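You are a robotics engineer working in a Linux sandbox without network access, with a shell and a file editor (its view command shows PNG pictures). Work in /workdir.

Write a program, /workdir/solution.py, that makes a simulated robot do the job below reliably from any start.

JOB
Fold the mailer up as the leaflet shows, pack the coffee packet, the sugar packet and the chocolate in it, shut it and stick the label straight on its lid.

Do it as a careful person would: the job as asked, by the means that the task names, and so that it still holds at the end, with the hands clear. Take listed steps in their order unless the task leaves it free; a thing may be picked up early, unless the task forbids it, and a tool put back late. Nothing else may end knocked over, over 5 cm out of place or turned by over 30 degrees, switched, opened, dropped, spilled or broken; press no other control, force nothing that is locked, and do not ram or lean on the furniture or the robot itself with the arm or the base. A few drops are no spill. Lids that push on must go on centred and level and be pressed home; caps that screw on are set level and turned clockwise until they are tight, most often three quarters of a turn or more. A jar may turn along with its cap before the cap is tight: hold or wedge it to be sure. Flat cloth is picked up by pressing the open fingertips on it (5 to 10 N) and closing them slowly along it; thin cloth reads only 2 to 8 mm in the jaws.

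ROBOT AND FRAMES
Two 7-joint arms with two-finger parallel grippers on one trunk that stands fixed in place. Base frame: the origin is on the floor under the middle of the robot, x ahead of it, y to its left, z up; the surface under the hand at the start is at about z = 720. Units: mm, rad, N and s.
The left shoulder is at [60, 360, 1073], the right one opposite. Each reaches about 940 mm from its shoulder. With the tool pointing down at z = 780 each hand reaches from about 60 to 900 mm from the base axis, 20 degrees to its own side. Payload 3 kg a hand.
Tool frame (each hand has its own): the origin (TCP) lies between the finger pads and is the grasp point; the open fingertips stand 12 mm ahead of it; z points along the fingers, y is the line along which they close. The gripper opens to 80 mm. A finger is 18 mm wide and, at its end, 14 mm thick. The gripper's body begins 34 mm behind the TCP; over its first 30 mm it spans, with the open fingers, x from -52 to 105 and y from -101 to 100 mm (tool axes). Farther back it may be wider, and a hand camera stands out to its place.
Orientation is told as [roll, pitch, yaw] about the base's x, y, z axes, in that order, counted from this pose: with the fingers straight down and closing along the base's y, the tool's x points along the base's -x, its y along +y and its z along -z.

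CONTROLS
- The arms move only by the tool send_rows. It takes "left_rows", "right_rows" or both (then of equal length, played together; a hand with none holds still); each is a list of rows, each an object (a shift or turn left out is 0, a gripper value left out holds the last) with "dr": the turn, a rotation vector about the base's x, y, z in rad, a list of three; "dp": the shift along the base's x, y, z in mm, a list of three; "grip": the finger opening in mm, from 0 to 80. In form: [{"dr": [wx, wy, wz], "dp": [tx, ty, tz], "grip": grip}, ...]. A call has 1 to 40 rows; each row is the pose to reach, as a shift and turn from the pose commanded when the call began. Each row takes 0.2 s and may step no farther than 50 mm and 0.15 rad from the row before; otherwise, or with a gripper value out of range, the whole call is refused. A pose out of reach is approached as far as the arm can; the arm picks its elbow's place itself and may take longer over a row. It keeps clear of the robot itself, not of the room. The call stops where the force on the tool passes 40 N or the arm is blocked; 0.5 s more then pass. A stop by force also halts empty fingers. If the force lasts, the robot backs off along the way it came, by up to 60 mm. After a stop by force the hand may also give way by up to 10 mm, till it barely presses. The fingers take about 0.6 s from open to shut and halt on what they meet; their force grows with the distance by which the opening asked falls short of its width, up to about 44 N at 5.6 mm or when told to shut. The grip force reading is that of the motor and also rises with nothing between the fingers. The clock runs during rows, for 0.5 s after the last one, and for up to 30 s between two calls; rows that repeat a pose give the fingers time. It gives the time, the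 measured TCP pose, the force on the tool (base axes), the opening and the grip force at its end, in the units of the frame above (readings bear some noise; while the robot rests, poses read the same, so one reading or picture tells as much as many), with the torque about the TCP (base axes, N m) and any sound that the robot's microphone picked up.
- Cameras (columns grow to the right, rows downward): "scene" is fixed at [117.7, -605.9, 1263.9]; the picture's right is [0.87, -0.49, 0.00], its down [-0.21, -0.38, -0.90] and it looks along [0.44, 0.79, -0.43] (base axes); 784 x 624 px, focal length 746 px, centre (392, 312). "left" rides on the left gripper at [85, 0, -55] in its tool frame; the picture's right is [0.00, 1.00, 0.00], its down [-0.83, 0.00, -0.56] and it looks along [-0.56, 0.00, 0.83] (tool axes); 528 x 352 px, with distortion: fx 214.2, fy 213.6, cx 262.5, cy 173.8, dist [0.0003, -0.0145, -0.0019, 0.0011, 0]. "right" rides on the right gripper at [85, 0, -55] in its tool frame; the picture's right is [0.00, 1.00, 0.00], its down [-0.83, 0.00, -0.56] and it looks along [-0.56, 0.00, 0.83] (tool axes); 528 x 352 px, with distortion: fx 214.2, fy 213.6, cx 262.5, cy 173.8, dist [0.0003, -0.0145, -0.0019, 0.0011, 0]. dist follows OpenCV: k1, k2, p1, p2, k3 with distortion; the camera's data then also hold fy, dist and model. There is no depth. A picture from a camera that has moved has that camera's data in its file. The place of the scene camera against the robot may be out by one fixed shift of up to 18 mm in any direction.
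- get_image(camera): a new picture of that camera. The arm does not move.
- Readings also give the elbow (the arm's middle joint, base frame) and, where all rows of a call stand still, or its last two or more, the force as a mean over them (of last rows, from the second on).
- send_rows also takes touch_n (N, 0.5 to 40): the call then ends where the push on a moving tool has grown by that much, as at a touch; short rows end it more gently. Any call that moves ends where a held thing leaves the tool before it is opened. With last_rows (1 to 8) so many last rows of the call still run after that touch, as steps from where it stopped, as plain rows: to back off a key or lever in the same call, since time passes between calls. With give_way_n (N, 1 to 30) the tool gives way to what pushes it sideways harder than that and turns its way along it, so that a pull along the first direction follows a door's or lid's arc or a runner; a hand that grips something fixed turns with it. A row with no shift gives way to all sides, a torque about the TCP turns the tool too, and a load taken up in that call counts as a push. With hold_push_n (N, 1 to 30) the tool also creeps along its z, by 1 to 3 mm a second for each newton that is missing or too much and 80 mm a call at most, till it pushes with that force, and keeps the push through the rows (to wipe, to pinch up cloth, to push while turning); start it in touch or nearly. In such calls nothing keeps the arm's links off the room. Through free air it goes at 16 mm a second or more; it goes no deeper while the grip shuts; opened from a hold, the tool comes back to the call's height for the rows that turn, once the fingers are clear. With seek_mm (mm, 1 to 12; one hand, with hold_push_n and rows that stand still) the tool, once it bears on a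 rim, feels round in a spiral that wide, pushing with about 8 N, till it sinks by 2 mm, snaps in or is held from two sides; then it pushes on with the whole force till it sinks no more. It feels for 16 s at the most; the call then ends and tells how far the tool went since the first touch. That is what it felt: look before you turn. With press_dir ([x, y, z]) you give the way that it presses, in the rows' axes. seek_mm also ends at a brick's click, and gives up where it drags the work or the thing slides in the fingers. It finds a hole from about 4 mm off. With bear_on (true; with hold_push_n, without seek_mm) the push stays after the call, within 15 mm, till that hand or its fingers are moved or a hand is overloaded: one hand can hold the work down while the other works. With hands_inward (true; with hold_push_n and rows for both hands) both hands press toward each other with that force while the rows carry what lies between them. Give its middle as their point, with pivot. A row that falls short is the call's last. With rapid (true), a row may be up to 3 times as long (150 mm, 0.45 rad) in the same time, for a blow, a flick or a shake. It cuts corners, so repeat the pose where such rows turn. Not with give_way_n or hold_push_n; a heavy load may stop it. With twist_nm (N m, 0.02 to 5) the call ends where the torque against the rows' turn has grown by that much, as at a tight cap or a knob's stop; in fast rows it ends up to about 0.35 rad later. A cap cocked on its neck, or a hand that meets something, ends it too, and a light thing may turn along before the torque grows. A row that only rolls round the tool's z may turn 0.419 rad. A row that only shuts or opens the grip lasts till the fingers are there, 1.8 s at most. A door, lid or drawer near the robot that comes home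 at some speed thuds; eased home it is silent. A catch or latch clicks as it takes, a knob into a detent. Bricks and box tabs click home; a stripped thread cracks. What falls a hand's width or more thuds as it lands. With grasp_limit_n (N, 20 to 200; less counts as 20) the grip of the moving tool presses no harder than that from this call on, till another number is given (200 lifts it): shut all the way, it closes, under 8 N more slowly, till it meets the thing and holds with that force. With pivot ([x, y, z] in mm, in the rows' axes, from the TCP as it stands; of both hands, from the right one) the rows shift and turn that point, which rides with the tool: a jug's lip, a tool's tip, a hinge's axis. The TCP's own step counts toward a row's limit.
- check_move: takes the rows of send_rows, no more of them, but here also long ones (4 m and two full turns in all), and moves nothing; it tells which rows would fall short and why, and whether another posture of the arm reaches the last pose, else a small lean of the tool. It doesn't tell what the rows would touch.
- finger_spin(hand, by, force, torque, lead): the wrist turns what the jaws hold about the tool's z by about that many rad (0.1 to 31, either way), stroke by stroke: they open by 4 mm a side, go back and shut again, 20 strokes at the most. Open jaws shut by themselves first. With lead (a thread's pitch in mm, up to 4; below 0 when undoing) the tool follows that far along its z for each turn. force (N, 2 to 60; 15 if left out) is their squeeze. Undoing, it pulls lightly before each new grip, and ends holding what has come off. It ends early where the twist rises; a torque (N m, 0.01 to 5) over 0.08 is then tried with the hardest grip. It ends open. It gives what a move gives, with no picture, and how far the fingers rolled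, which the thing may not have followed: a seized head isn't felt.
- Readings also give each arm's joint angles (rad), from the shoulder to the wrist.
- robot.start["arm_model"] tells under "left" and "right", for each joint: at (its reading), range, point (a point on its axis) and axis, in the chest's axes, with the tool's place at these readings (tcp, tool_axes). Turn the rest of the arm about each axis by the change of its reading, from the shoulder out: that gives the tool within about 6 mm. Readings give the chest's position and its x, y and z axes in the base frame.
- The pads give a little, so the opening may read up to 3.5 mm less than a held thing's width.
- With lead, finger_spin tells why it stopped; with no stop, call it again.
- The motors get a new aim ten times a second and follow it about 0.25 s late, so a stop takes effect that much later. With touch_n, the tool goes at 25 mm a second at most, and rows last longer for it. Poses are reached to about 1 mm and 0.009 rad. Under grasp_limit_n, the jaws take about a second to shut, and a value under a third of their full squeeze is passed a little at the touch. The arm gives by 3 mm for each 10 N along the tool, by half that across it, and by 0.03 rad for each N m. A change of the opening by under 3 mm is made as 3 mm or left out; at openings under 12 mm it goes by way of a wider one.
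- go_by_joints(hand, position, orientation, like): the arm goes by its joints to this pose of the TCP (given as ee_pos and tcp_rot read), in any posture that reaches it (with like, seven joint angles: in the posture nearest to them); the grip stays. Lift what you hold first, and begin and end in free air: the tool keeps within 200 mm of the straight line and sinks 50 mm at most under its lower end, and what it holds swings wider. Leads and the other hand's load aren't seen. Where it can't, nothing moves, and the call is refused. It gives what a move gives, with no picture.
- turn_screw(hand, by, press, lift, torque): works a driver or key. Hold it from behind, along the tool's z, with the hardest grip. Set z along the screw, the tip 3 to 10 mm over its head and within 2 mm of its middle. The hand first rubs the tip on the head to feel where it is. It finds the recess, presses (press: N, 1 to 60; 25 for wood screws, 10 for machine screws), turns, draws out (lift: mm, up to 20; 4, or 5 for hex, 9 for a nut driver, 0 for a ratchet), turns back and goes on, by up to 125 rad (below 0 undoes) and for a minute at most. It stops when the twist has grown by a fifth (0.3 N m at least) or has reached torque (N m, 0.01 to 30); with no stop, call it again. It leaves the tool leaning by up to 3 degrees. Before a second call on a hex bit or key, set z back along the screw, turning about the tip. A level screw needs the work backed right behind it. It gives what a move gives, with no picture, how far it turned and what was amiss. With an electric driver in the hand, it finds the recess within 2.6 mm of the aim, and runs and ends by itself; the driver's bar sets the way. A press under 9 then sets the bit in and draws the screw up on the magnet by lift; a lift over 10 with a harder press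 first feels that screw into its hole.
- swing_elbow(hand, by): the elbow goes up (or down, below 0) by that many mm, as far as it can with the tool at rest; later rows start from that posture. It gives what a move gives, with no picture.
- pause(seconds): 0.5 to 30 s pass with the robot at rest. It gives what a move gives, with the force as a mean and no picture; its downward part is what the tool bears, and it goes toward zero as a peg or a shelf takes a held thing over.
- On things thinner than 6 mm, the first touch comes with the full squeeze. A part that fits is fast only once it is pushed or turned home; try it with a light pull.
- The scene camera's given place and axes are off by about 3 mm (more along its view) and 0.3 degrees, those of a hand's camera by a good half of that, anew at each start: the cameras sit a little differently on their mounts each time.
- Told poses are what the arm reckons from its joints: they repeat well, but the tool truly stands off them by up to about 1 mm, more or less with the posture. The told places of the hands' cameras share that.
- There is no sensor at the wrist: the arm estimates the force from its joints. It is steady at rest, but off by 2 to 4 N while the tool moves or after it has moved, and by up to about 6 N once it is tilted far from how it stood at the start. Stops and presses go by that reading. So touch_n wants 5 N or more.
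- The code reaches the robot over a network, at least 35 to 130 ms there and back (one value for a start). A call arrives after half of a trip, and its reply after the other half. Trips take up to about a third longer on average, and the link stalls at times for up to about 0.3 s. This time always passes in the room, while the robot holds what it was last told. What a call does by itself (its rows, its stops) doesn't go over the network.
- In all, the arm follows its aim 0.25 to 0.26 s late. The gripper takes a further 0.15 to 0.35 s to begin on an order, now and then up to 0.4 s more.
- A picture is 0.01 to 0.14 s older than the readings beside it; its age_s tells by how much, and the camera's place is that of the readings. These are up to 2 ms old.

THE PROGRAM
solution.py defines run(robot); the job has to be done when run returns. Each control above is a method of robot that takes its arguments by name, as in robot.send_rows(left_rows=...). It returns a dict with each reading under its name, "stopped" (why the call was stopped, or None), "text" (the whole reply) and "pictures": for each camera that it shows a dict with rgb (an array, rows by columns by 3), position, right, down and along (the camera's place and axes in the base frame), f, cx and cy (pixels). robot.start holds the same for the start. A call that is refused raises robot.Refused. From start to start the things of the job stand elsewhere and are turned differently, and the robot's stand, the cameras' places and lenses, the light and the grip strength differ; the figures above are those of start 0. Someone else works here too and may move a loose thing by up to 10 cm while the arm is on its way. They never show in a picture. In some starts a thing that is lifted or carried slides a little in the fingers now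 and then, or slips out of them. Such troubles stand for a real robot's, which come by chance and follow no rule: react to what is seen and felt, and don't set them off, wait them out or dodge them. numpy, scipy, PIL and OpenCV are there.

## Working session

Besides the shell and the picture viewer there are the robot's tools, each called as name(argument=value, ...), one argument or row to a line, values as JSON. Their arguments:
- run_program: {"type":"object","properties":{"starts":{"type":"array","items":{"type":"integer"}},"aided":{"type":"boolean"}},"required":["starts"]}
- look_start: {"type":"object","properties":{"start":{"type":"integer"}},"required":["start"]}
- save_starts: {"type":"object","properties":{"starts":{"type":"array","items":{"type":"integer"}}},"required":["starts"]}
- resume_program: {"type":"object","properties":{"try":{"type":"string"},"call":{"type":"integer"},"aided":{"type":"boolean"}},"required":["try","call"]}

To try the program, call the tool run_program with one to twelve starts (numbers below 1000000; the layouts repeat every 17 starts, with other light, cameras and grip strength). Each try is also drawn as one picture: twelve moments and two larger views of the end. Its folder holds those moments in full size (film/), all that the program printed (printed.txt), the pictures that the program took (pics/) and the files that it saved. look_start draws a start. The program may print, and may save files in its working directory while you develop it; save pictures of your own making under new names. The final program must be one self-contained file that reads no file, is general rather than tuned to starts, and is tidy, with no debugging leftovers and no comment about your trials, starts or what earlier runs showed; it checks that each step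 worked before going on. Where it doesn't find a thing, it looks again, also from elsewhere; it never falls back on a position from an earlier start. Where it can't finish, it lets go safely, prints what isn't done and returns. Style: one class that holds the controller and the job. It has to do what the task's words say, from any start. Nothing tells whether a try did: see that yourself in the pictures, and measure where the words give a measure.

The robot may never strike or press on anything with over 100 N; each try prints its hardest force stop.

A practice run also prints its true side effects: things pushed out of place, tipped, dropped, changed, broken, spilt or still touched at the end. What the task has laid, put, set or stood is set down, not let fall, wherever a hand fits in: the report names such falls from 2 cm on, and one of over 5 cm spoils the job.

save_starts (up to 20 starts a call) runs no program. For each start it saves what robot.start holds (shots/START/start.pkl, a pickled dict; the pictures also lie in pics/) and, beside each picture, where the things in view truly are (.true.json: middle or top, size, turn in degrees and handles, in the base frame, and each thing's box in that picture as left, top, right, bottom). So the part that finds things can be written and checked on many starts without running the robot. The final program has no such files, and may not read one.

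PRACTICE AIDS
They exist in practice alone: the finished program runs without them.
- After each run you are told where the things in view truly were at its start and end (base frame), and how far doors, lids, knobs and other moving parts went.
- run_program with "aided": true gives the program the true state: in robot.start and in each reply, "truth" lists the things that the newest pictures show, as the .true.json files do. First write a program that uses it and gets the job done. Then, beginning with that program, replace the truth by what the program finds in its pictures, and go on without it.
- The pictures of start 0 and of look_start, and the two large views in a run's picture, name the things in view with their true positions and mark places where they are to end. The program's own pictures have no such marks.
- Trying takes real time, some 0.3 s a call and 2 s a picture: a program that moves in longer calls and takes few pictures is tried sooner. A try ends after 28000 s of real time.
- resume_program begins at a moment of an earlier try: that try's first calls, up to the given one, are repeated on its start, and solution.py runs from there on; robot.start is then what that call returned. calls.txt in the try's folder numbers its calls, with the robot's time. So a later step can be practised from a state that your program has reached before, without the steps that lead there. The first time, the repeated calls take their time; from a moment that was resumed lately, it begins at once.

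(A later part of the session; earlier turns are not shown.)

```bash
cd /workdir/fin; ls -la; cat mk.py; cat a_geo.py c_ctl.py
```

```text
total 108
drwxr-xr-x 2 agent agent  4096 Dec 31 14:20 .
drwxr-xr-x 9 agent agent  4096 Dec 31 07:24 ..
-rw-r--r-- 1 agent agent 13165 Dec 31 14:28 a_geo.py
-rw-r--r-- 1 agent agent 14187 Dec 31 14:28 b_see.py
-rw-r--r-- 1 agent agent  4322 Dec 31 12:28 c_ctl.py
-rw-r--r-- 1 agent agent 38523 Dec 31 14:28 d_job.py
-rw-r--r-- 1 agent agent  2404 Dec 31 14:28 fake.py
-rwxr-xr-x 1 agent agent   968 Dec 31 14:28 mk.py
-rw-r--r-- 1 agent agent  9142 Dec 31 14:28 z_dev.py
#!/usr/bin/env python3
"""mk.py [last=N] [from=RUN:STEP] [x=extra.py]  builds the development solution.py"""
import sys,glob,pickle,base64,ast
o=dict(a.split('=') for a in sys.argv[1:])
src=''.join(open(f).read() for f in sorted(glob.glob('/workdir/fin/[a-y]_*.py')))
if 'final' in o:
    src+='\n\ndef run(robot):\n    MailerJob(robot).run()\n'
else:
    src+=open('/workdir/fin/z_dev.py').read(); saved='None'
    if 'from' in o:
        r,k=o['from'].split(':'); d=glob.glob('/workdir/runs/%03d_*'%int(r))[0]
        m=pickle.load(open(glob.glob(d+'/**/marks.pkl',recursive=True)[0],'rb'))[int(k)]
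        saved='pickle.loads(base64.b64decode(%r))'%base64.b64encode(pickle.dumps(m)); print('resume',d.split('/')[-1],'call',m['calls'])
    if 'strict' in o: src+='STRICT = True\n'
    if 'x' in o: src+=open(o['x']).read()
    src+='\ndef run(robot):\n    Dev(robot, %s).go(%s)\n'%(saved,o.get('last',99))
ast.parse(src); open('/workdir/solution.py','w').write(src)
"""Fold a roll-end mailer, pack three packets in it, shut it and label its lid.

Units are mm, N and degrees. The mailer frame lies on the table under the middle of the
mailer's base, with X to its right and Y toward its lid. A tool pose is (position, axes,
opening). Poses at the mailer are written for its right side; the left hand mirrors them.
"""
import cv2
import numpy as np
from scipy.optimize import minimize
from scipy.spatial.transform import Rotation

TABLE = 720.0
HANDS = ('left', 'right')
OTHER = {'left': 'right', 'right': 'left'}
SIDE = {'left': -1, 'right': 1}
X, Y, Z = np.eye(3)
DOWN = np.diag([-1.0, 1.0, -1.0])
ROOM = 20  # wanted between the work and other things
TIP = 12.2  # from the TCP to the fingertips
HAND_PARTS = (((-32, 32), (-102, 102), (-100, -34)),  # body
              ((-55, -32), (-20, 20), (-82, -46)),  # plug
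              ((75, 116), (-17, 17), (-82, -48)),  # camera
              ((-44, 44), (-44, 44), (-160, -100)),  # flange
              ((-54, 54), (-54, 54), (-265, -160)))  # wrist


# ---------------------------------------------------------------- geometry

def unit(vector):
    return np.asarray(vector, float) / np.linalg.norm(vector)


def sin(degrees):
    return np.sin(np.radians(degrees))


def cos(degrees):
    return np.cos(np.radians(degrees))


def turn(rotation_vector):
    return Rotation.from_rotvec(np.radians(rotation_vector)).as_matrix()


def wrapped(degrees, period=360):
    return (degrees + period / 2) % period - period / 2


def blend(table, key):
    """Interpolate the other columns of a table at a value of its first."""
    keys, *columns = np.array(table, float).T
    return [np.interp(key, keys, column) for column in columns]


def on_table(place):
    """Axes and origin of the frame that lies at (x, y, yaw) on the table."""
    return turn(place[2] * Z), np.array([place[0], place[1], TABLE])


def placed(points, frame):
    return np.asarray(points, float) @ frame[0].T + frame[1]


def along_outline(polygon, spacing):
    """Points spread along a counter-clockwise polygon, and the outward normals at them."""
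    points, normals = [], []
    for a, b in zip(polygon, np.roll(polygon, -1, 0)):
        count = max(1, round(np.linalg.norm(b - a) / spacing))
        points += [(*a + (b - a) * (k + 0.5) / count, 0) for k in range(count)]
        normals += [np.cross(unit([*b - a, 0]), Z)] * count
    return np.array(points), np.array(normals)


def box_points(spans, spacing=25):
    axes = [np.linspace(low, high, int((high - low) / spacing) + 2) for low, high in spans]
    return np.stack(np.meshgrid(*axes), -1).reshape(-1, len(spans))


def hand_boxes(opening):
    finger = (opening / 2, opening / 2 + 14)
    return HAND_PARTS + tuple(((-9, 9), span, (-34, TIP)) for span in (finger, (-finger[1], -finger[0])))


def hand_points(pose, spacing=25):
    points = np.vstack([box_points(box, spacing) for box in hand_boxes(pose[2])])
    return points @ pose[1].T + pose[0]


# ---------------------------------------------------------------- the mailer

def blank_panels():
    """name -> (parent, point on the crease, direction away from the crease, flat outline)."""
    middle = [('base', None, (0, 69), (0, -1), [(108.3, -69), (108.3, 69)]),
              ('front', 'base', (0, -69), (0, -1), [(6, -133), (10, -141.5), (105, -141.5), (105, -69)]),
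              ('back', 'base', (0, 69), (0, 1), [(105, 69), (105, 142)]),
              ('lid', 'back', (0, 142), (0, 1), [(96.7, 142), (96.7, 276.6)]),
              ('tuck', 'lid', (0, 276.6), (0, 1), [(91.5, 276.6), (91.5, 328), (78, 342)])]
    sides = [('front ear', 'front', [(105, -139), (145, -137), (169, -124), (169, -72), (105, -72)]),
             ('back ear', 'back', [(105, 72), (169, 72), (169, 124), (145, 137), (105, 139)]),
             ('wing', 'lid', [(96.7, 145), (120, 152), (140, 171), (159, 200), (159, 246), (96.7, 269)]),
             ('outer wall', 'base', [(108.3, -69), (181.2, -69), (181.2, 69), (108.3, 69)]),
             ('wall top', 'outer wall', [(181.2, -65.5), (188.1, -65.5), (188.1, 65.5), (181.2, 65.5)]),
             ('inner wall', 'wall top', [(188.1, -65.5), (259, -63), (259, 63), (188.1, 65.5)])]
    panels = {name: (parent, (*crease, 0), (*away, 0), np.array(half + [(-x, y) for x, y in half[::-1]]))
              for name, parent, crease, away, half in middle}
    for hand, side in SIDE.items():
        for name, parent, outline in sides:
            panels[f'{hand} {name}'] = (parent if parent in panels else f'{hand} {parent}',
                                        (side * outline[0][0], 0, 0), (side, 0, 0),
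                                        np.array(outline)[::side] * (side, 1))
    return panels


PANELS = blank_panels()


def panel_frames(shape):
    """name -> frame that takes a panel from the flat blank into the mailer frame.

    A shape gives the angles of the creases; that of the base is its tilt about the back crease,
    and 'lift' is how far that crease is off the table."""
    frames = {None: (np.eye(3), (1.5 + shape.get('lift', 0)) * Z)}
    for name, (parent, crease, away, _) in PANELS.items():
        fold = turn(np.cross(away, Z) * shape.get(name, 0))
        frames[name] = frames[parent][0] @ fold, placed(crease - fold @ crease, frames[parent])
    del frames[None]
    return frames


def spot(shape, panel, point):
    return placed(point, panel_frames(shape)[panel])


def outline_points(shape, spacing=20):
    return np.vstack([placed(along_outline(PANELS[name][3], spacing)[0], frame)
                      for name, frame in panel_frames(shape).items()])


# ---------------------------------------------------------------- tool poses

def pointing(fingers, camera):
    """Tool axes with the fingers along one direction and the camera toward another."""
    z = unit(fingers)
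    x = unit(camera - z * np.dot(camera, z))
    return np.c_[x, np.cross(z, x), z]


def leaning(right=0, back=0, camera=0):
    """Tool axes with the wrist leaning toward X and Y, and the camera at an angle from X."""
    return turn((-back, right, 0)) @ turn(camera * Z) @ pointing(-Z, X)


def upright(x, y, z, camera=0, opening=80):
    return np.array([x, y, z], float), leaning(camera=camera), opening


def shifted(pose, *offset):
    return pose[0] + offset, pose[1], pose[2]


def backed(pose, distance):
    return shifted(pose, *-distance * pose[1][:, 2])


def opened(pose, opening):
    return pose[0], pose[1], opening


def mirrored(pose, hand):
    side = SIDE[hand]
    return pose[0] * (side, 1, 1), pose[1] * [[side], [1], [1]] * (1, side, 1), pose[2]


def sweep(pose_at, start, end, step=9):
    return [pose_at(value) for value in np.linspace(start, end, int(abs(end - start) / step) + 2)]


def touching(shape, panel, point, axes, opening=0):
    """The pose whose leading fingertip corner lies on the outer face of a panel."""
    frame = panel_frames(shape)[panel]
    reach = opening / 2 + 14
    corners = np.array([(x, y, TIP) for x in (-9, 9) for y in (-reach, reach)]) @ axes.T
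    lead = corners @ frame[0][:, 2]
    weights = np.exp((lead - lead.max()) / 2)
    return placed((*point, -1.5), frame) - weights @ corners / weights.sum(), axes, opening


def under_wing(back):
    """Shut fingers behind the wing, lifting lid and back wall to an angle."""
    pitch, x, y, wing, lid = blend([(20, 20, 126, 236, 18, 9), (35, 10, 123, 236, 14, 12),
                                    (50, -2, 121, 236, 12, 10), (65, -22, 112, 236, 8, 7),
                                    (80, -32, 107, 225, 8, 5), (140, -35, 107, 195, 8, 8)], back)
    frames = panel_frames({'back': back, 'lid': lid, 'right wing': wing})
    axes = frames['lid'][0] @ pointing((-cos(pitch), 0, -sin(pitch)), Z)
    return placed((x, y, -1.5), frames['right wing']) - axes @ (9, 0, 12), axes, 0


def behind_back_wall(back):
    return touching({'back': back}, 'back', (20, 124), leaning(0, 18, 90), 60)


def before_lid(angle):
    """Shut fingers on the lid's inner face, pushing it over backward."""
    return upright(20, 69 + 250 * cos(angle) - 15.5 * sin(angle), 13.5 + 250 * sin(angle) + 2 * cos(angle), 0, 0)


def on_front_wall(tilt=0, wall=90, lift=0, opening=0):
    """Jaws on the top of the front wall."""
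    frame = panel_frames({'base': tilt, 'front': wall, 'lift': lift})['front']
    return placed((75, -123, 0), frame), turn((90 - wall - tilt) * X) @ leaning(10), opening


def on_side_wall(opening=0):
    return np.array([104.7, -42, 60]), leaning(0, -18, -90), opening


def on_wing(back, wing, opening=5):
    frame = panel_frames({'back': back, 'right wing': wing})['right wing']
    return placed((140, 230, 0), frame), frame[0] @ pointing((-sin(28), -cos(28), 0), X), opening


def behind_back_ear(ear, back):
    *lean, height, wall = blend([(-22, 35, -8, -10, 49, back), (30, 27, -9, -40, 48, 88), (90, 20, -14, -85, 50, 82),
                                 (125, 20.7, -16.7, -104, 48.7, 70), (142, 21, -18, -113, 48, 70)], ear)
    return touching({'back': wall, 'right back ear': ear}, 'right back ear', (157, 69 + height), leaning(*lean))


def behind_front_ear(ear):
    *lean, height = blend([(-14, 5, 0, -85, 43), (70, 3, 0, -95, 46), (145, 10, 0, -100, 48)], ear)
    return touching({'front': 90, 'right front ear': ear}, 'right front ear', (155, -69 - height), leaning(*lean))


def behind_wing(wing):
    *lean, height = blend([(-66, 14, 14, 20, 88), (-20, 18, 12, 0, 85), (40, 20, -6, -40, 85),
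                           (90, 12, -16, -85, 85), (155, 0, -24, -90, 85)], wing)
    return touching({'back': 89, 'right wing': wing}, 'right wing', (148.7, 142 + height), leaning(*lean))


def from_side(x, z, pitch, opening, across, y=-25):
    """Fingers pointing inward and down, with the tip's point `across` outward of their middle on (x, z)."""
    axes = pointing((-cos(pitch), 0, -sin(pitch)), -Y)
    return np.array([x, y, z]) - TIP * axes[:, 2] - across * np.array([sin(pitch), 0, -cos(pitch)]), axes, opening


def under_flap(angle):
    """Shut fingers under the side flap, lifting it to an angle."""
    radius, depth, pitch = blend([(20, 134, 15, 58), (40, 130, 6, 50), (50, 128, 1.5, 50), (90, 122, 1.5, 50)], angle)
    return from_side(108.3 + radius * cos(angle) + depth * sin(angle),
                     1.5 + radius * sin(angle) - depth * cos(angle), pitch, 0, -14, -30)


def over_side_wall(angle):
    """One finger rolls the inner wall over the top while the other opens to stay outside."""
    opening = np.interp(angle, (10, 55), (0, 54))
    return from_side(105 - 42 * sin(angle) + 4 * cos(angle), 76 + 42 * cos(angle) + 3 * sin(angle),
                     50, opening, -opening / 2)


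def astride_side_wall(x, z, pitch, gap, opening=None):
    """Jaws `gap` apart astride the rolled wall, the outer fingertip on (x, z)."""
    return opened(from_side(x, z, pitch, gap, gap / 2), gap if opening is None else opening)


def behind_tuck(back):
    """Shut fingers behind the top of the upright lid."""
    return upright(*spot({'back': back}, 'tuck', (50, 342, 0)) + (0, 9, -4), -90, 0)


def on_tuck(tuck, lid, opening=0):
    frame = panel_frames({'back': 90, 'lid': lid, 'tuck': tuck})['tuck']
    return placed((56, 320.6, 0), frame) + Z, frame[0] @ pointing(-Y, X), opening


def astride_tuck(lid, tuck, radius, slant, slack=0):
    """Jaws astride the tuck's crease: one fingertip on the tuck, the other on the lid."""
    contact = radius * np.array([0, cos(tuck), sin(tuck)]) + 1.5 * np.array([0, sin(tuck), -cos(tuck)])
    fingers, across = -np.array([0, cos(slant), sin(slant)]), np.array([0, sin(slant), -cos(slant)])
    opening = (contact[2] + 1.5) / cos(slant) + slack
    frame = panel_frames({'back': 90, 'lid': lid})['lid']
    position = contact + across * opening / 2 - TIP * fingers + 276.6 * Y
    return placed(position, frame), frame[0] @ pointing(fingers, X), opening


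def on_lid(lid, lean=0, opening=80):
    """The rear finger presses on the lid."""
    axes = leaning(0, -lean)
    point = spot({'back': 90, 'lid': lid}, 'lid', (0, 246, -1.5))
    return point - axes @ (0, -opening / 2, TIP), axes, opening


def holding_label(angle, radius=97, up=0):
    """Jaws on the label's near end, which they swing down about its far end on the lid."""
    tip = np.array([LABEL_OFFSET, 57 - radius * cos(angle), 76 + radius * sin(angle) + up])
    return tip - TIP * LABEL_AXES[:, 2], LABEL_AXES, 0


VIEW = np.array([215.0, -10, 290]), leaning(18), 80
SURVEY = {'left': (np.array([500.0, 370, 1020]), DOWN, 80), 'right': (np.array([480.0, -320, 1020]), DOWN, 80)}
BOARD, FEEDER = 8, 75  # their heights
PACKETS = {'coffee packet': (56, -15), 'sugar packet': (-58, 15), 'chocolate': (-2, 0)}  # X in the box, lean of the hand
SIZES = {'coffee packet': (110, 52, 20), 'sugar packet': (90, 48, 18), 'chocolate': (100, 45, 17), 'label': (76, 114, 0)}
LABEL_OFFSET = 19  # to the right of the lid's middle, as the leaflet shows
LABEL_AXES = pointing((0, cos(38), -sin(38)), X)
UPRIGHT = {'base': 0, 'lift': 0, 'front': 90}  # the mailer as a hand holds it by its front wall
EAR_ANGLE = 72  # an ear that stands in this far fits under the side wall


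# ---------------------------------------------------------------- arm motion

def lean_and_yaw(axes, hand):
    """Split tool axes into a lean from upright and a yaw within the reach of that wrist."""
    pivot = np.cross(-Z, axes[:, 2])
    size = np.linalg.norm(pivot)
    lean = pivot / max(size, 1e-9) * np.degrees(np.arctan2(size, -axes[2, 2]))
    level = turn(-lean) @ axes @ DOWN
    middle = 85 if hand == 'right' else -55
    return np.array([*lean, middle + wrapped(np.degrees(np.arctan2(level[1, 0], level[0, 0])) - middle)])


def rows_between(hand, start, end, step):
    """Poses from one base-frame pose to the next, each within a row's reach of the last."""
    first, last = lean_and_yaw(start[1], hand), lean_and_yaw(end[1], hand)
    count = max(1, int(np.ceil(np.linalg.norm(end[0] - start[0]) / step)))
    while True:
        shares = np.linspace(0, 1, count + 1)[:, None]
        angles = np.radians(first + (last - first) * shares)
        turns = Rotation.from_rotvec(angles[:, :3]) * Rotation.from_rotvec(angles[:, 3:] * Z)
        if (turns[1:] * turns[:-1].inv()).magnitude().max() <= 0.147:
            positions = start[0] + (end[0] - start[0]) * shares
            return [(p, axes, end[2]) for p, axes in zip(positions, turns.as_matrix() @ DOWN)][1:]
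        count += 1


def arm_chain(model, joints):
    """Tool position and axes, and each joint's point and axis, from the chest."""
    axes, origin, points, directions = np.eye(3), np.zeros(3), [], []
    for point, axis, angle in zip(model['point'], model['axis'], joints - np.array(model['at'])):
        points.append(axes @ point + origin)
        directions.append(axes @ unit(axis))
        step = Rotation.from_rotvec(directions[-1] * angle).as_matrix()
        axes, origin = step @ axes, step @ (origin - points[-1]) + points[-1]
    return axes @ model['tcp'] + origin, axes @ np.transpose(model['tool_axes']), np.array(points), np.array(directions)


def posture(model, hand, position, axes, now, elbow_out=110):
    """Joint angles for a tool pose (from the chest) with the elbow up and a little outward."""
    low, high = np.transpose(model['range'])
    found = []
    for wrist in (-2.5, -0.8, 1.0):
        joints = np.array([0.2, 0.1, 0.2, 2.4, 0, 0.8, wrist])
        for _ in range(60):
            tcp, tool, points, directions = arm_chain(model, joints)
            outward = -SIDE[hand] * unit(np.cross(Z, position - 200 * axes[:, 2] - points[0]))
            error = np.r_[(position - tcp) / 300, Rotation.from_matrix(axes @ tool.T).as_rotvec(),
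                          (elbow_out - (points[3] - points[0]) @ outward) / 300]
            jacobian = np.r_[np.cross(directions, tcp - points).T / 300, directions.T,
                             [np.cross(directions, points[3] - points) @ outward / 300 * (np.arange(7) < 3)]]
            step = jacobian.T @ np.linalg.solve(jacobian @ jacobian.T + 1e-3 * np.eye(7), error)
            joints = np.clip(joints + step * min(1, 0.3 / (np.abs(step).max() + 1e-9)), low + 0.05, high - 0.05)
        strain = 0.3 * abs(joints[4]) + max(0, -joints[5]) + 0.05 * abs(joints[6] + 0.8)
        found.append((20 * np.linalg.norm(error) + strain, joints.tolist()))
    joints = np.array(min(found)[1])
    twin = np.r_[wrapped(joints[0] + np.pi, 2 * np.pi), -joints[1], wrapped(joints[2] + np.pi, 2 * np.pi), joints[3:]]
    return min(joints, twin, key=lambda q: np.abs(q - now).sum() + 6 * np.maximum(np.abs(q[[0, 2]]) - 1.6, 0).sum())


def clearance(points, place, obstacles):
    """Least distance from points of the mailer frame at a place to blocks that stand on the table."""
    points = placed(points, on_table(place))
    gaps = []
    for where, size in obstacles:
        axes, origin = on_table(where)
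        beyond = np.abs((points - origin) @ axes) - np.multiply(size, (0.5, 0.5, 1))
        gaps.append(np.min(np.linalg.norm(np.maximum(beyond, 0), axis=1) + np.minimum(beyond.max(1), 0)))
    return min(gaps)


def low_points(shape, **poses):
    """What a mailer of this shape and the hands in these poses take up near the table."""
    points = np.vstack([outline_points(shape)] + [hand_points(mirrored(pose, hand), 35)
                                                  for hand in poses for pose in poses[hand]])
    return points[points[:, 2] < 110]
```

```bash
cd /workdir/fin; cat b_see.py
```

```text
# ---------------------------------------------------------------- pictures

def project(picture, points):
    """Pixel coordinates of base-frame points."""
    axes = np.transpose([picture['right'], picture['down'], picture['along']])
    x, y, depth = np.moveaxis((points - picture['position']) @ axes, -1, 0)
    x, y = x / np.maximum(depth, 1e-3), y / np.maximum(depth, 1e-3)
    k1, k2, p1, p2, k3 = picture['dist']
    r2 = np.minimum(x * x + y * y, 3)
    radial = 1 + r2 * (k1 + r2 * (k2 + r2 * k3))
    return np.stack([picture['f'] * (x * radial + 2 * p1 * x * y + p2 * (r2 + 2 * x * x)) + picture['cx'],
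                     picture['fy'] * (y * radial + 2 * p2 * x * y + p1 * (r2 + 2 * y * y)) + picture['cy']], -1)


def remounted(picture, error):
    """The picture with its camera shifted along and turned about its own axes."""
    axes = np.transpose([picture['right'], picture['down'], picture['along']])
    right, down, along = (axes @ turn(error[3:])).T
    return {**picture, 'position': picture['position'] + axes @ error[:3], 'right': right, 'down': down, 'along': along}


def sample(image, pixels):
    """Values of an image at a 2-D array of pixel coordinates; zero outside of it."""
    return cv2.remap(image, np.clip(pixels, -9, 9999).astype(np.float32), None, cv2.INTER_LINEAR)


def slopes(image, blur):
    """Gradients, scaled so that they tell the height of a step."""
    smooth = cv2.GaussianBlur(image, (0, 0), blur) * np.hypot(blur, 1) * 2.5
    return np.stack(np.gradient(smooth, axis=(1, 0)), -1)


def prepared(picture):
    """A hand camera's picture with its colours, edges and the part that the open fingers leave clear."""
    logs = np.log(picture['rgb'].astype(np.float32) + 10)
    v, u = np.indices(logs.shape[:2])
    across, down = np.abs(u - picture['cx']) / picture['f'], (v - picture['cy']) / picture['fy']
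    clear = np.where(across > 0.3, down < 0.22, down < 0.62)
    clear[:3] = clear[:, :3] = clear[:, -3:] = False
    warmth = cv2.GaussianBlur(logs[..., 1] - logs[..., 2], (0, 0), 1)
    edges = {blur: np.dstack([slopes(logs[..., 0] - logs[..., 2], blur), slopes(logs.mean(2), blur)]).astype(np.float32)
             for blur in (1, 3)}
    return {**picture, 'logs': logs, 'clear': clear.astype(np.float32), 'edges': edges,
            'brown': np.clip((warmth - 0.08) / 0.1, 0, 1) * clear.astype(np.float32)}


def top_view(picture, image, xs, ys, height=0):
    """An image of that picture as it lies on a level over the table, a row for each x."""
    grid = np.stack(np.meshgrid(xs, ys, [TABLE + height], indexing='ij'), -1)[:, :, 0]
    return sample(image, project(picture, grid))


# ---------------------------------------------------------------- seeing the table and the things on it

def rises(profiles, length=6):
    """By how much values grow at each place along the rows."""
    return cv2.filter2D(profiles, -1, np.repeat([[-1.0, 1.0]], length, 1) / length, borderType=cv2.BORDER_REPLICATE)


def front_edge(pictures):
    """x at which the floor's colour gives way to that of the wood."""
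    xs, ys, steps = np.arange(150.0, 460), np.arange(-380.0, 381, 10), []
    for picture in pictures:
        warmth = top_view(picture, picture['logs'][..., 1] - picture['logs'][..., 2], xs, ys).T
        clear = cv2.erode(top_view(picture, picture['clear'], xs, ys).T, np.ones((1, 15)))
        steps.append(np.clip(rises(warmth), 0, 0.5) * (clear > 0.99))
    return xs[np.argmax(np.vstack(steps).sum(0))] - 0.5


def right_end(picture, beyond):
    """y of the dark gap that parts the table from the higher counter on its right."""
    xs, ys = np.arange(400.0, 700, 10), np.arange(beyond, beyond - 300, -2.0)
    light = top_view(picture, picture['logs'].mean(2), xs, ys)
    falls = -np.median(rises(light), 0)
    return ys[np.argmax(falls > 0.6 * min(1, falls.max()))]


def likeness(picture, name):
    """0 to 1 for each pixel: how much it has the colour of that thing."""
    red, green, blue = np.moveaxis(picture['logs'], -1, 0)
    redness, warmth = red - green, green - blue
    return np.clip({'coffee packet': (redness - warmth) / 0.4, 'sugar packet': (warmth - 1.3 * np.abs(redness)) / 0.4,
                    'chocolate': (0.05 - redness) / 0.25, 'label': (np.exp(blue) - 110) / 90}[name], 0, 1)


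def search_block(picture, name, size, level):
    """The place on a level where a rectangle of the thing's size and colour stands out most."""
    xs, ys = np.arange(250.0, 950, 3), np.arange(-650.0, 750, 3)
    image = top_view(picture, likeness(picture, name) * picture['clear'], xs, ys, level + size[2])
    offsets = np.stack(np.meshgrid(*[np.arange(-84, 85, 3)] * 2, indexing='ij'), -1)
    best = -np.inf, None
    for yaw in range(0, 180, 6):
        beyond = np.max(np.abs(offsets @ turn(yaw * Z)[:2, :2]) - np.divide(size[:2], 2), -1)
        inside, around = beyond < 0, (beyond > 3) & (beyond < 16)
        scores = cv2.filter2D(image, -1, inside / inside.sum() - 1.5 * around / around.sum())
        i, j = np.unravel_index(np.argmax(scores), scores.shape)
        best = max(best, (scores[i, j], (xs[i], ys[j], yaw)))
    return np.array(best[1])


def fit_block(picture, name, size, level):
    """How clearly (0 to 1) a flat block that lies on a level shows, the middle of its top, and its yaw."""
    image = likeness(picture, name)
    rim, outward = along_outline(np.array([(-1, -1), (1, -1), (1, 1), (-1, 1)]) * size[:2] / 2, 3)

    def contrast(place, blur):
        frame = on_table(place)
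        points, normals = placed(rim + level * Z, frame), outward @ frame[0].T
        points[:, 2] += size[2] * (np.sum(normals * (picture['position'] - points), 1) < 0)
        pixels = project(picture, points + np.multiply.outer(np.linspace(-blur, blur, 6), normals))
        values = sample(image, pixels)
        return np.mean((values[:3] - values[3:]).mean(0) * sample(picture['clear'], pixels).min(0))
    place = search_block(picture, name, size, level)
    for blur in (8, 3):
        simplex = place + np.vstack([np.zeros(3), np.eye(3)]) * blur / 2
        place = minimize(lambda trial: -contrast(trial, blur), place, method='Nelder-Mead',
                         options={'initial_simplex': simplex, 'xatol': 0.05}).x
    return contrast(place, 3), np.array([*place[:2], TABLE + level + size[2]]), place[2]


# ---------------------------------------------------------------- seeing the mailer

def blank_raster():
    """The flat blank at a pixel a millimetre, each panel drawn with its number."""
    raster = np.zeros((800, 800), np.uint8)
    for number, (*_, outline) in enumerate(PANELS.values(), 1):
        cv2.fillPoly(raster, [np.round(outline + 400).astype(np.int32)], number)
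    return raster


RASTER = blank_raster()
OUTLINES = {name: along_outline(outline, 7) for name, (*_, outline) in PANELS.items()}
PANEL_OF_POINT = np.concatenate([[name] * len(points) for name, (points, _) in OUTLINES.items()])


def mailer_edges(place, shape):
    """Base-frame points on the panels' outlines, with their outward directions and their panels' normals."""
    axes, origin = on_table(place)
    parts = [(placed(OUTLINES[name][0], frame), OUTLINES[name][1] @ frame[0].T, np.tile(frame[0][:, 2], (len(OUTLINES[name][0]), 1)))
             for name, frame in panel_frames(shape).items()]
    points, outward, normals = (np.vstack(part) @ axes.T for part in zip(*parts))
    return points + origin, outward, normals


def edges_in_view(picture, place, shape):
    """Pixels of the outline points, their outward directions there, and how well each can be seen."""
    points, outward, normals = mailer_edges(place, shape)
    axes, origin = on_table(place)
    eye, beside = (picture['position'] - origin) @ axes, (points + 4 * outward - origin) @ axes
    weights = np.minimum(1, np.abs(np.sum(normals * (points - picture['position']), 1)) / 60)
    for number, (turned, shift) in enumerate(panel_frames(shape).values(), 1):
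        start, ends = (eye - shift) @ turned, (beside - shift) @ turned
        reached = ends[:, 2] * np.sign(start[2]) < 1.5
        hits = start + (ends - start) * (start[2] / np.where(reached, start[2] - ends[:, 2] + 1e-9, 1))[:, None]
        u, v = np.clip(hits[:, :2] + 400.5, 0, 799).astype(int).T
        weights[reached & (RASTER[v, u] == number)] = 0
    pixels = project(picture, points)
    along = project(picture, points + np.cross(normals, outward)) - pixels
    across = along[:, ::-1] * (1, -1) / (np.linalg.norm(along, axis=1, keepdims=True) + 1e-9)
    across *= np.sign(np.sum(across * (project(picture, points + outward) - pixels), 1, keepdims=True))
    thickness = project(picture, points + 1.5 * normals) - pixels
    pixels += thickness * np.sign(np.sum(thickness * across, 1, keepdims=True))
    return pixels, across, weights * np.minimum(1, 2 * np.linalg.norm(along, axis=1)) * sample(picture['clear'], pixels[None])[0]


def edge_strength(picture, pixels, across, blur):
    """0 to 1: how much the picture looks like the rim of card, which is paler in colour than the table."""
    steps = sample(picture['edges'][blur], pixels)
    colour, light = np.sum(steps[..., :2] * across, -1), np.sum(steps[..., 2:] * across, -1)
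    strength = np.tanh(np.hypot(np.maximum(colour, 0) / 0.3, light / 0.7))
    return strength * sample(picture['brown'], pixels - (1.5 + blur) * across)


def agreement(pictures, place, shape, blur=1, slack=(-1, 0, 1)):
    """Edge strength at each outline point and the points' weights, a row for each picture."""
    strengths, weights = [], []
    for picture in pictures:
        pixels, across, weight = edges_in_view(picture, place, shape)
        strengths.append(edge_strength(picture, pixels + np.multiply.outer(slack, across), across, blur).max(0))
        weights.append(weight)
    return np.array(strengths), np.array(weights)


def search_places(pictures, place, shape, reach, swing):
    """The place within `reach` mm and `swing` degrees whose outline meets most edges."""
    shifts = box_points([(-reach, reach)] * 2, 5)
    shifts = np.c_[shifts, np.zeros(len(shifts))]
    best = -np.inf, place
    for yaw in np.arange(-swing, swing + 1, 2):
        turned, scores = place + (0, 0, yaw), 0
        points = mailer_edges(turned, shape)[0]
        for picture in pictures:
            _, across, weights = edges_in_view(picture, turned, shape)
            seen = np.flatnonzero(weights > 0.3)[::2]
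            if len(seen):
                scores += edge_strength(picture, project(picture, points[seen] + shifts[:, None]), across[seen], 3) @ weights[seen]
        if np.max(scores) > best[0]:
            best = np.max(scores), turned + shifts[np.argmax(scores)]
    return best[1]


def scan_crease(pictures, place, shape, name, expected, spread):
    """The angle of a crease, within `spread` of the expected one, that explains most edges."""
    def score(angle):
        strengths, weights = agreement(pictures, place, {**shape, name: angle}, slack=(-2, -1, 0, 1, 2))
        return np.sum((strengths - 0.3) * weights) - 2 * ((angle - expected) / spread) ** 2
    return max(np.linspace(expected - spread, expected + spread, 2 * int(spread / 2) + 1), key=score)


def refine(scene, values, expected, spreads):
    """Adjust values, within their spreads of the expected ones, to pull the outline onto the nearest edges.

    `scene` turns the values into pictures, a place and a shape."""
    offsets = np.arange(-8, 8.1, 0.5)[:, None]

    def outline(values):
        pictures, place, shape = scene(values)
        points = mailer_edges(place, shape)[0]
        return np.array([project(picture, points) for picture in pictures])
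    for reach in (4, 3, 3, 2, 2, 1.5, 1.5, 1.2, 1.2):
        pictures, place, shape = scene(values)
        motion = (np.array([outline(values + 0.01 * nudge) for nudge in np.eye(len(values))]) - outline(values)) / 0.01
        matrix, pull = np.diag(4 / spreads ** 2), 4 * (expected - values) / spreads ** 2
        for k, picture in enumerate(pictures):
            pixels, across, weights = edges_in_view(picture, place, shape)
            profile = edge_strength(picture, pixels + offsets[..., None] * across, across, 1)
            peaks = (profile >= np.roll(profile, 1, 0)) & (profile > np.roll(profile, -1, 0))
            votes = peaks * profile ** 2 * np.exp(-(offsets / reach) ** 2 / 2)
            trust = 0.3 * weights * votes.sum(0) / (votes.sum(0) + 0.1)
            effects = np.sum(motion[:, k] * across, -1)
            matrix += effects * trust @ effects.T
            pull += effects * trust @ (np.sum(votes * offsets, 0) / (votes.sum(0) + 1e-9))
        values = values + np.linalg.solve(matrix, pull)
    return values


def mounting_errors(pictures, place):
    """How each hand's camera sits off its nominal place, from several pictures of the flat blank."""
    def errors(values):
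        return dict(zip(HANDS, values[3:].reshape(2, 6)))

    def scene(values):
        return [remounted(picture, errors(values)[hand]) for hand, picture in pictures], values[:3], {}
    expected = np.r_[place, np.zeros(12)]
    return errors(refine(scene, expected, expected, np.r_[20, 20, 5, np.repeat([2, 0.25, 2, 0.25], 3)]))


def fit_mailer(pictures, place, shape, guess, reach, swing):
    """Score, share of the visible outline that is met, place and shape of the best fit to the pictures."""
    expected = np.r_[place, [value for value, _ in guess.values()]]
    spreads = np.r_[reach, reach, swing, [spread for _, spread in guess.values()]]
    shape = {**shape, **dict(zip(guess, expected[3:]))}

    def scene(values):
        return pictures, values[:3], {**shape, **dict(zip(guess, values[3:]))}
    for limits in ((reach, swing), (5, 0)):
        place = search_places(pictures, place, shape, *limits)
        for name in guess:
            shape[name] = scan_crease(pictures, place, shape, name, *guess[name])
        _, place, shape = scene(refine(scene, np.r_[place, [shape[name] for name in guess]], expected, spreads))
    strengths, weights = agreement(pictures, place, shape)
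    return np.sum((strengths - 0.3) * weights), np.sum((strengths > 0.35) * weights) / (np.sum(weights) + 20), place, shape
```

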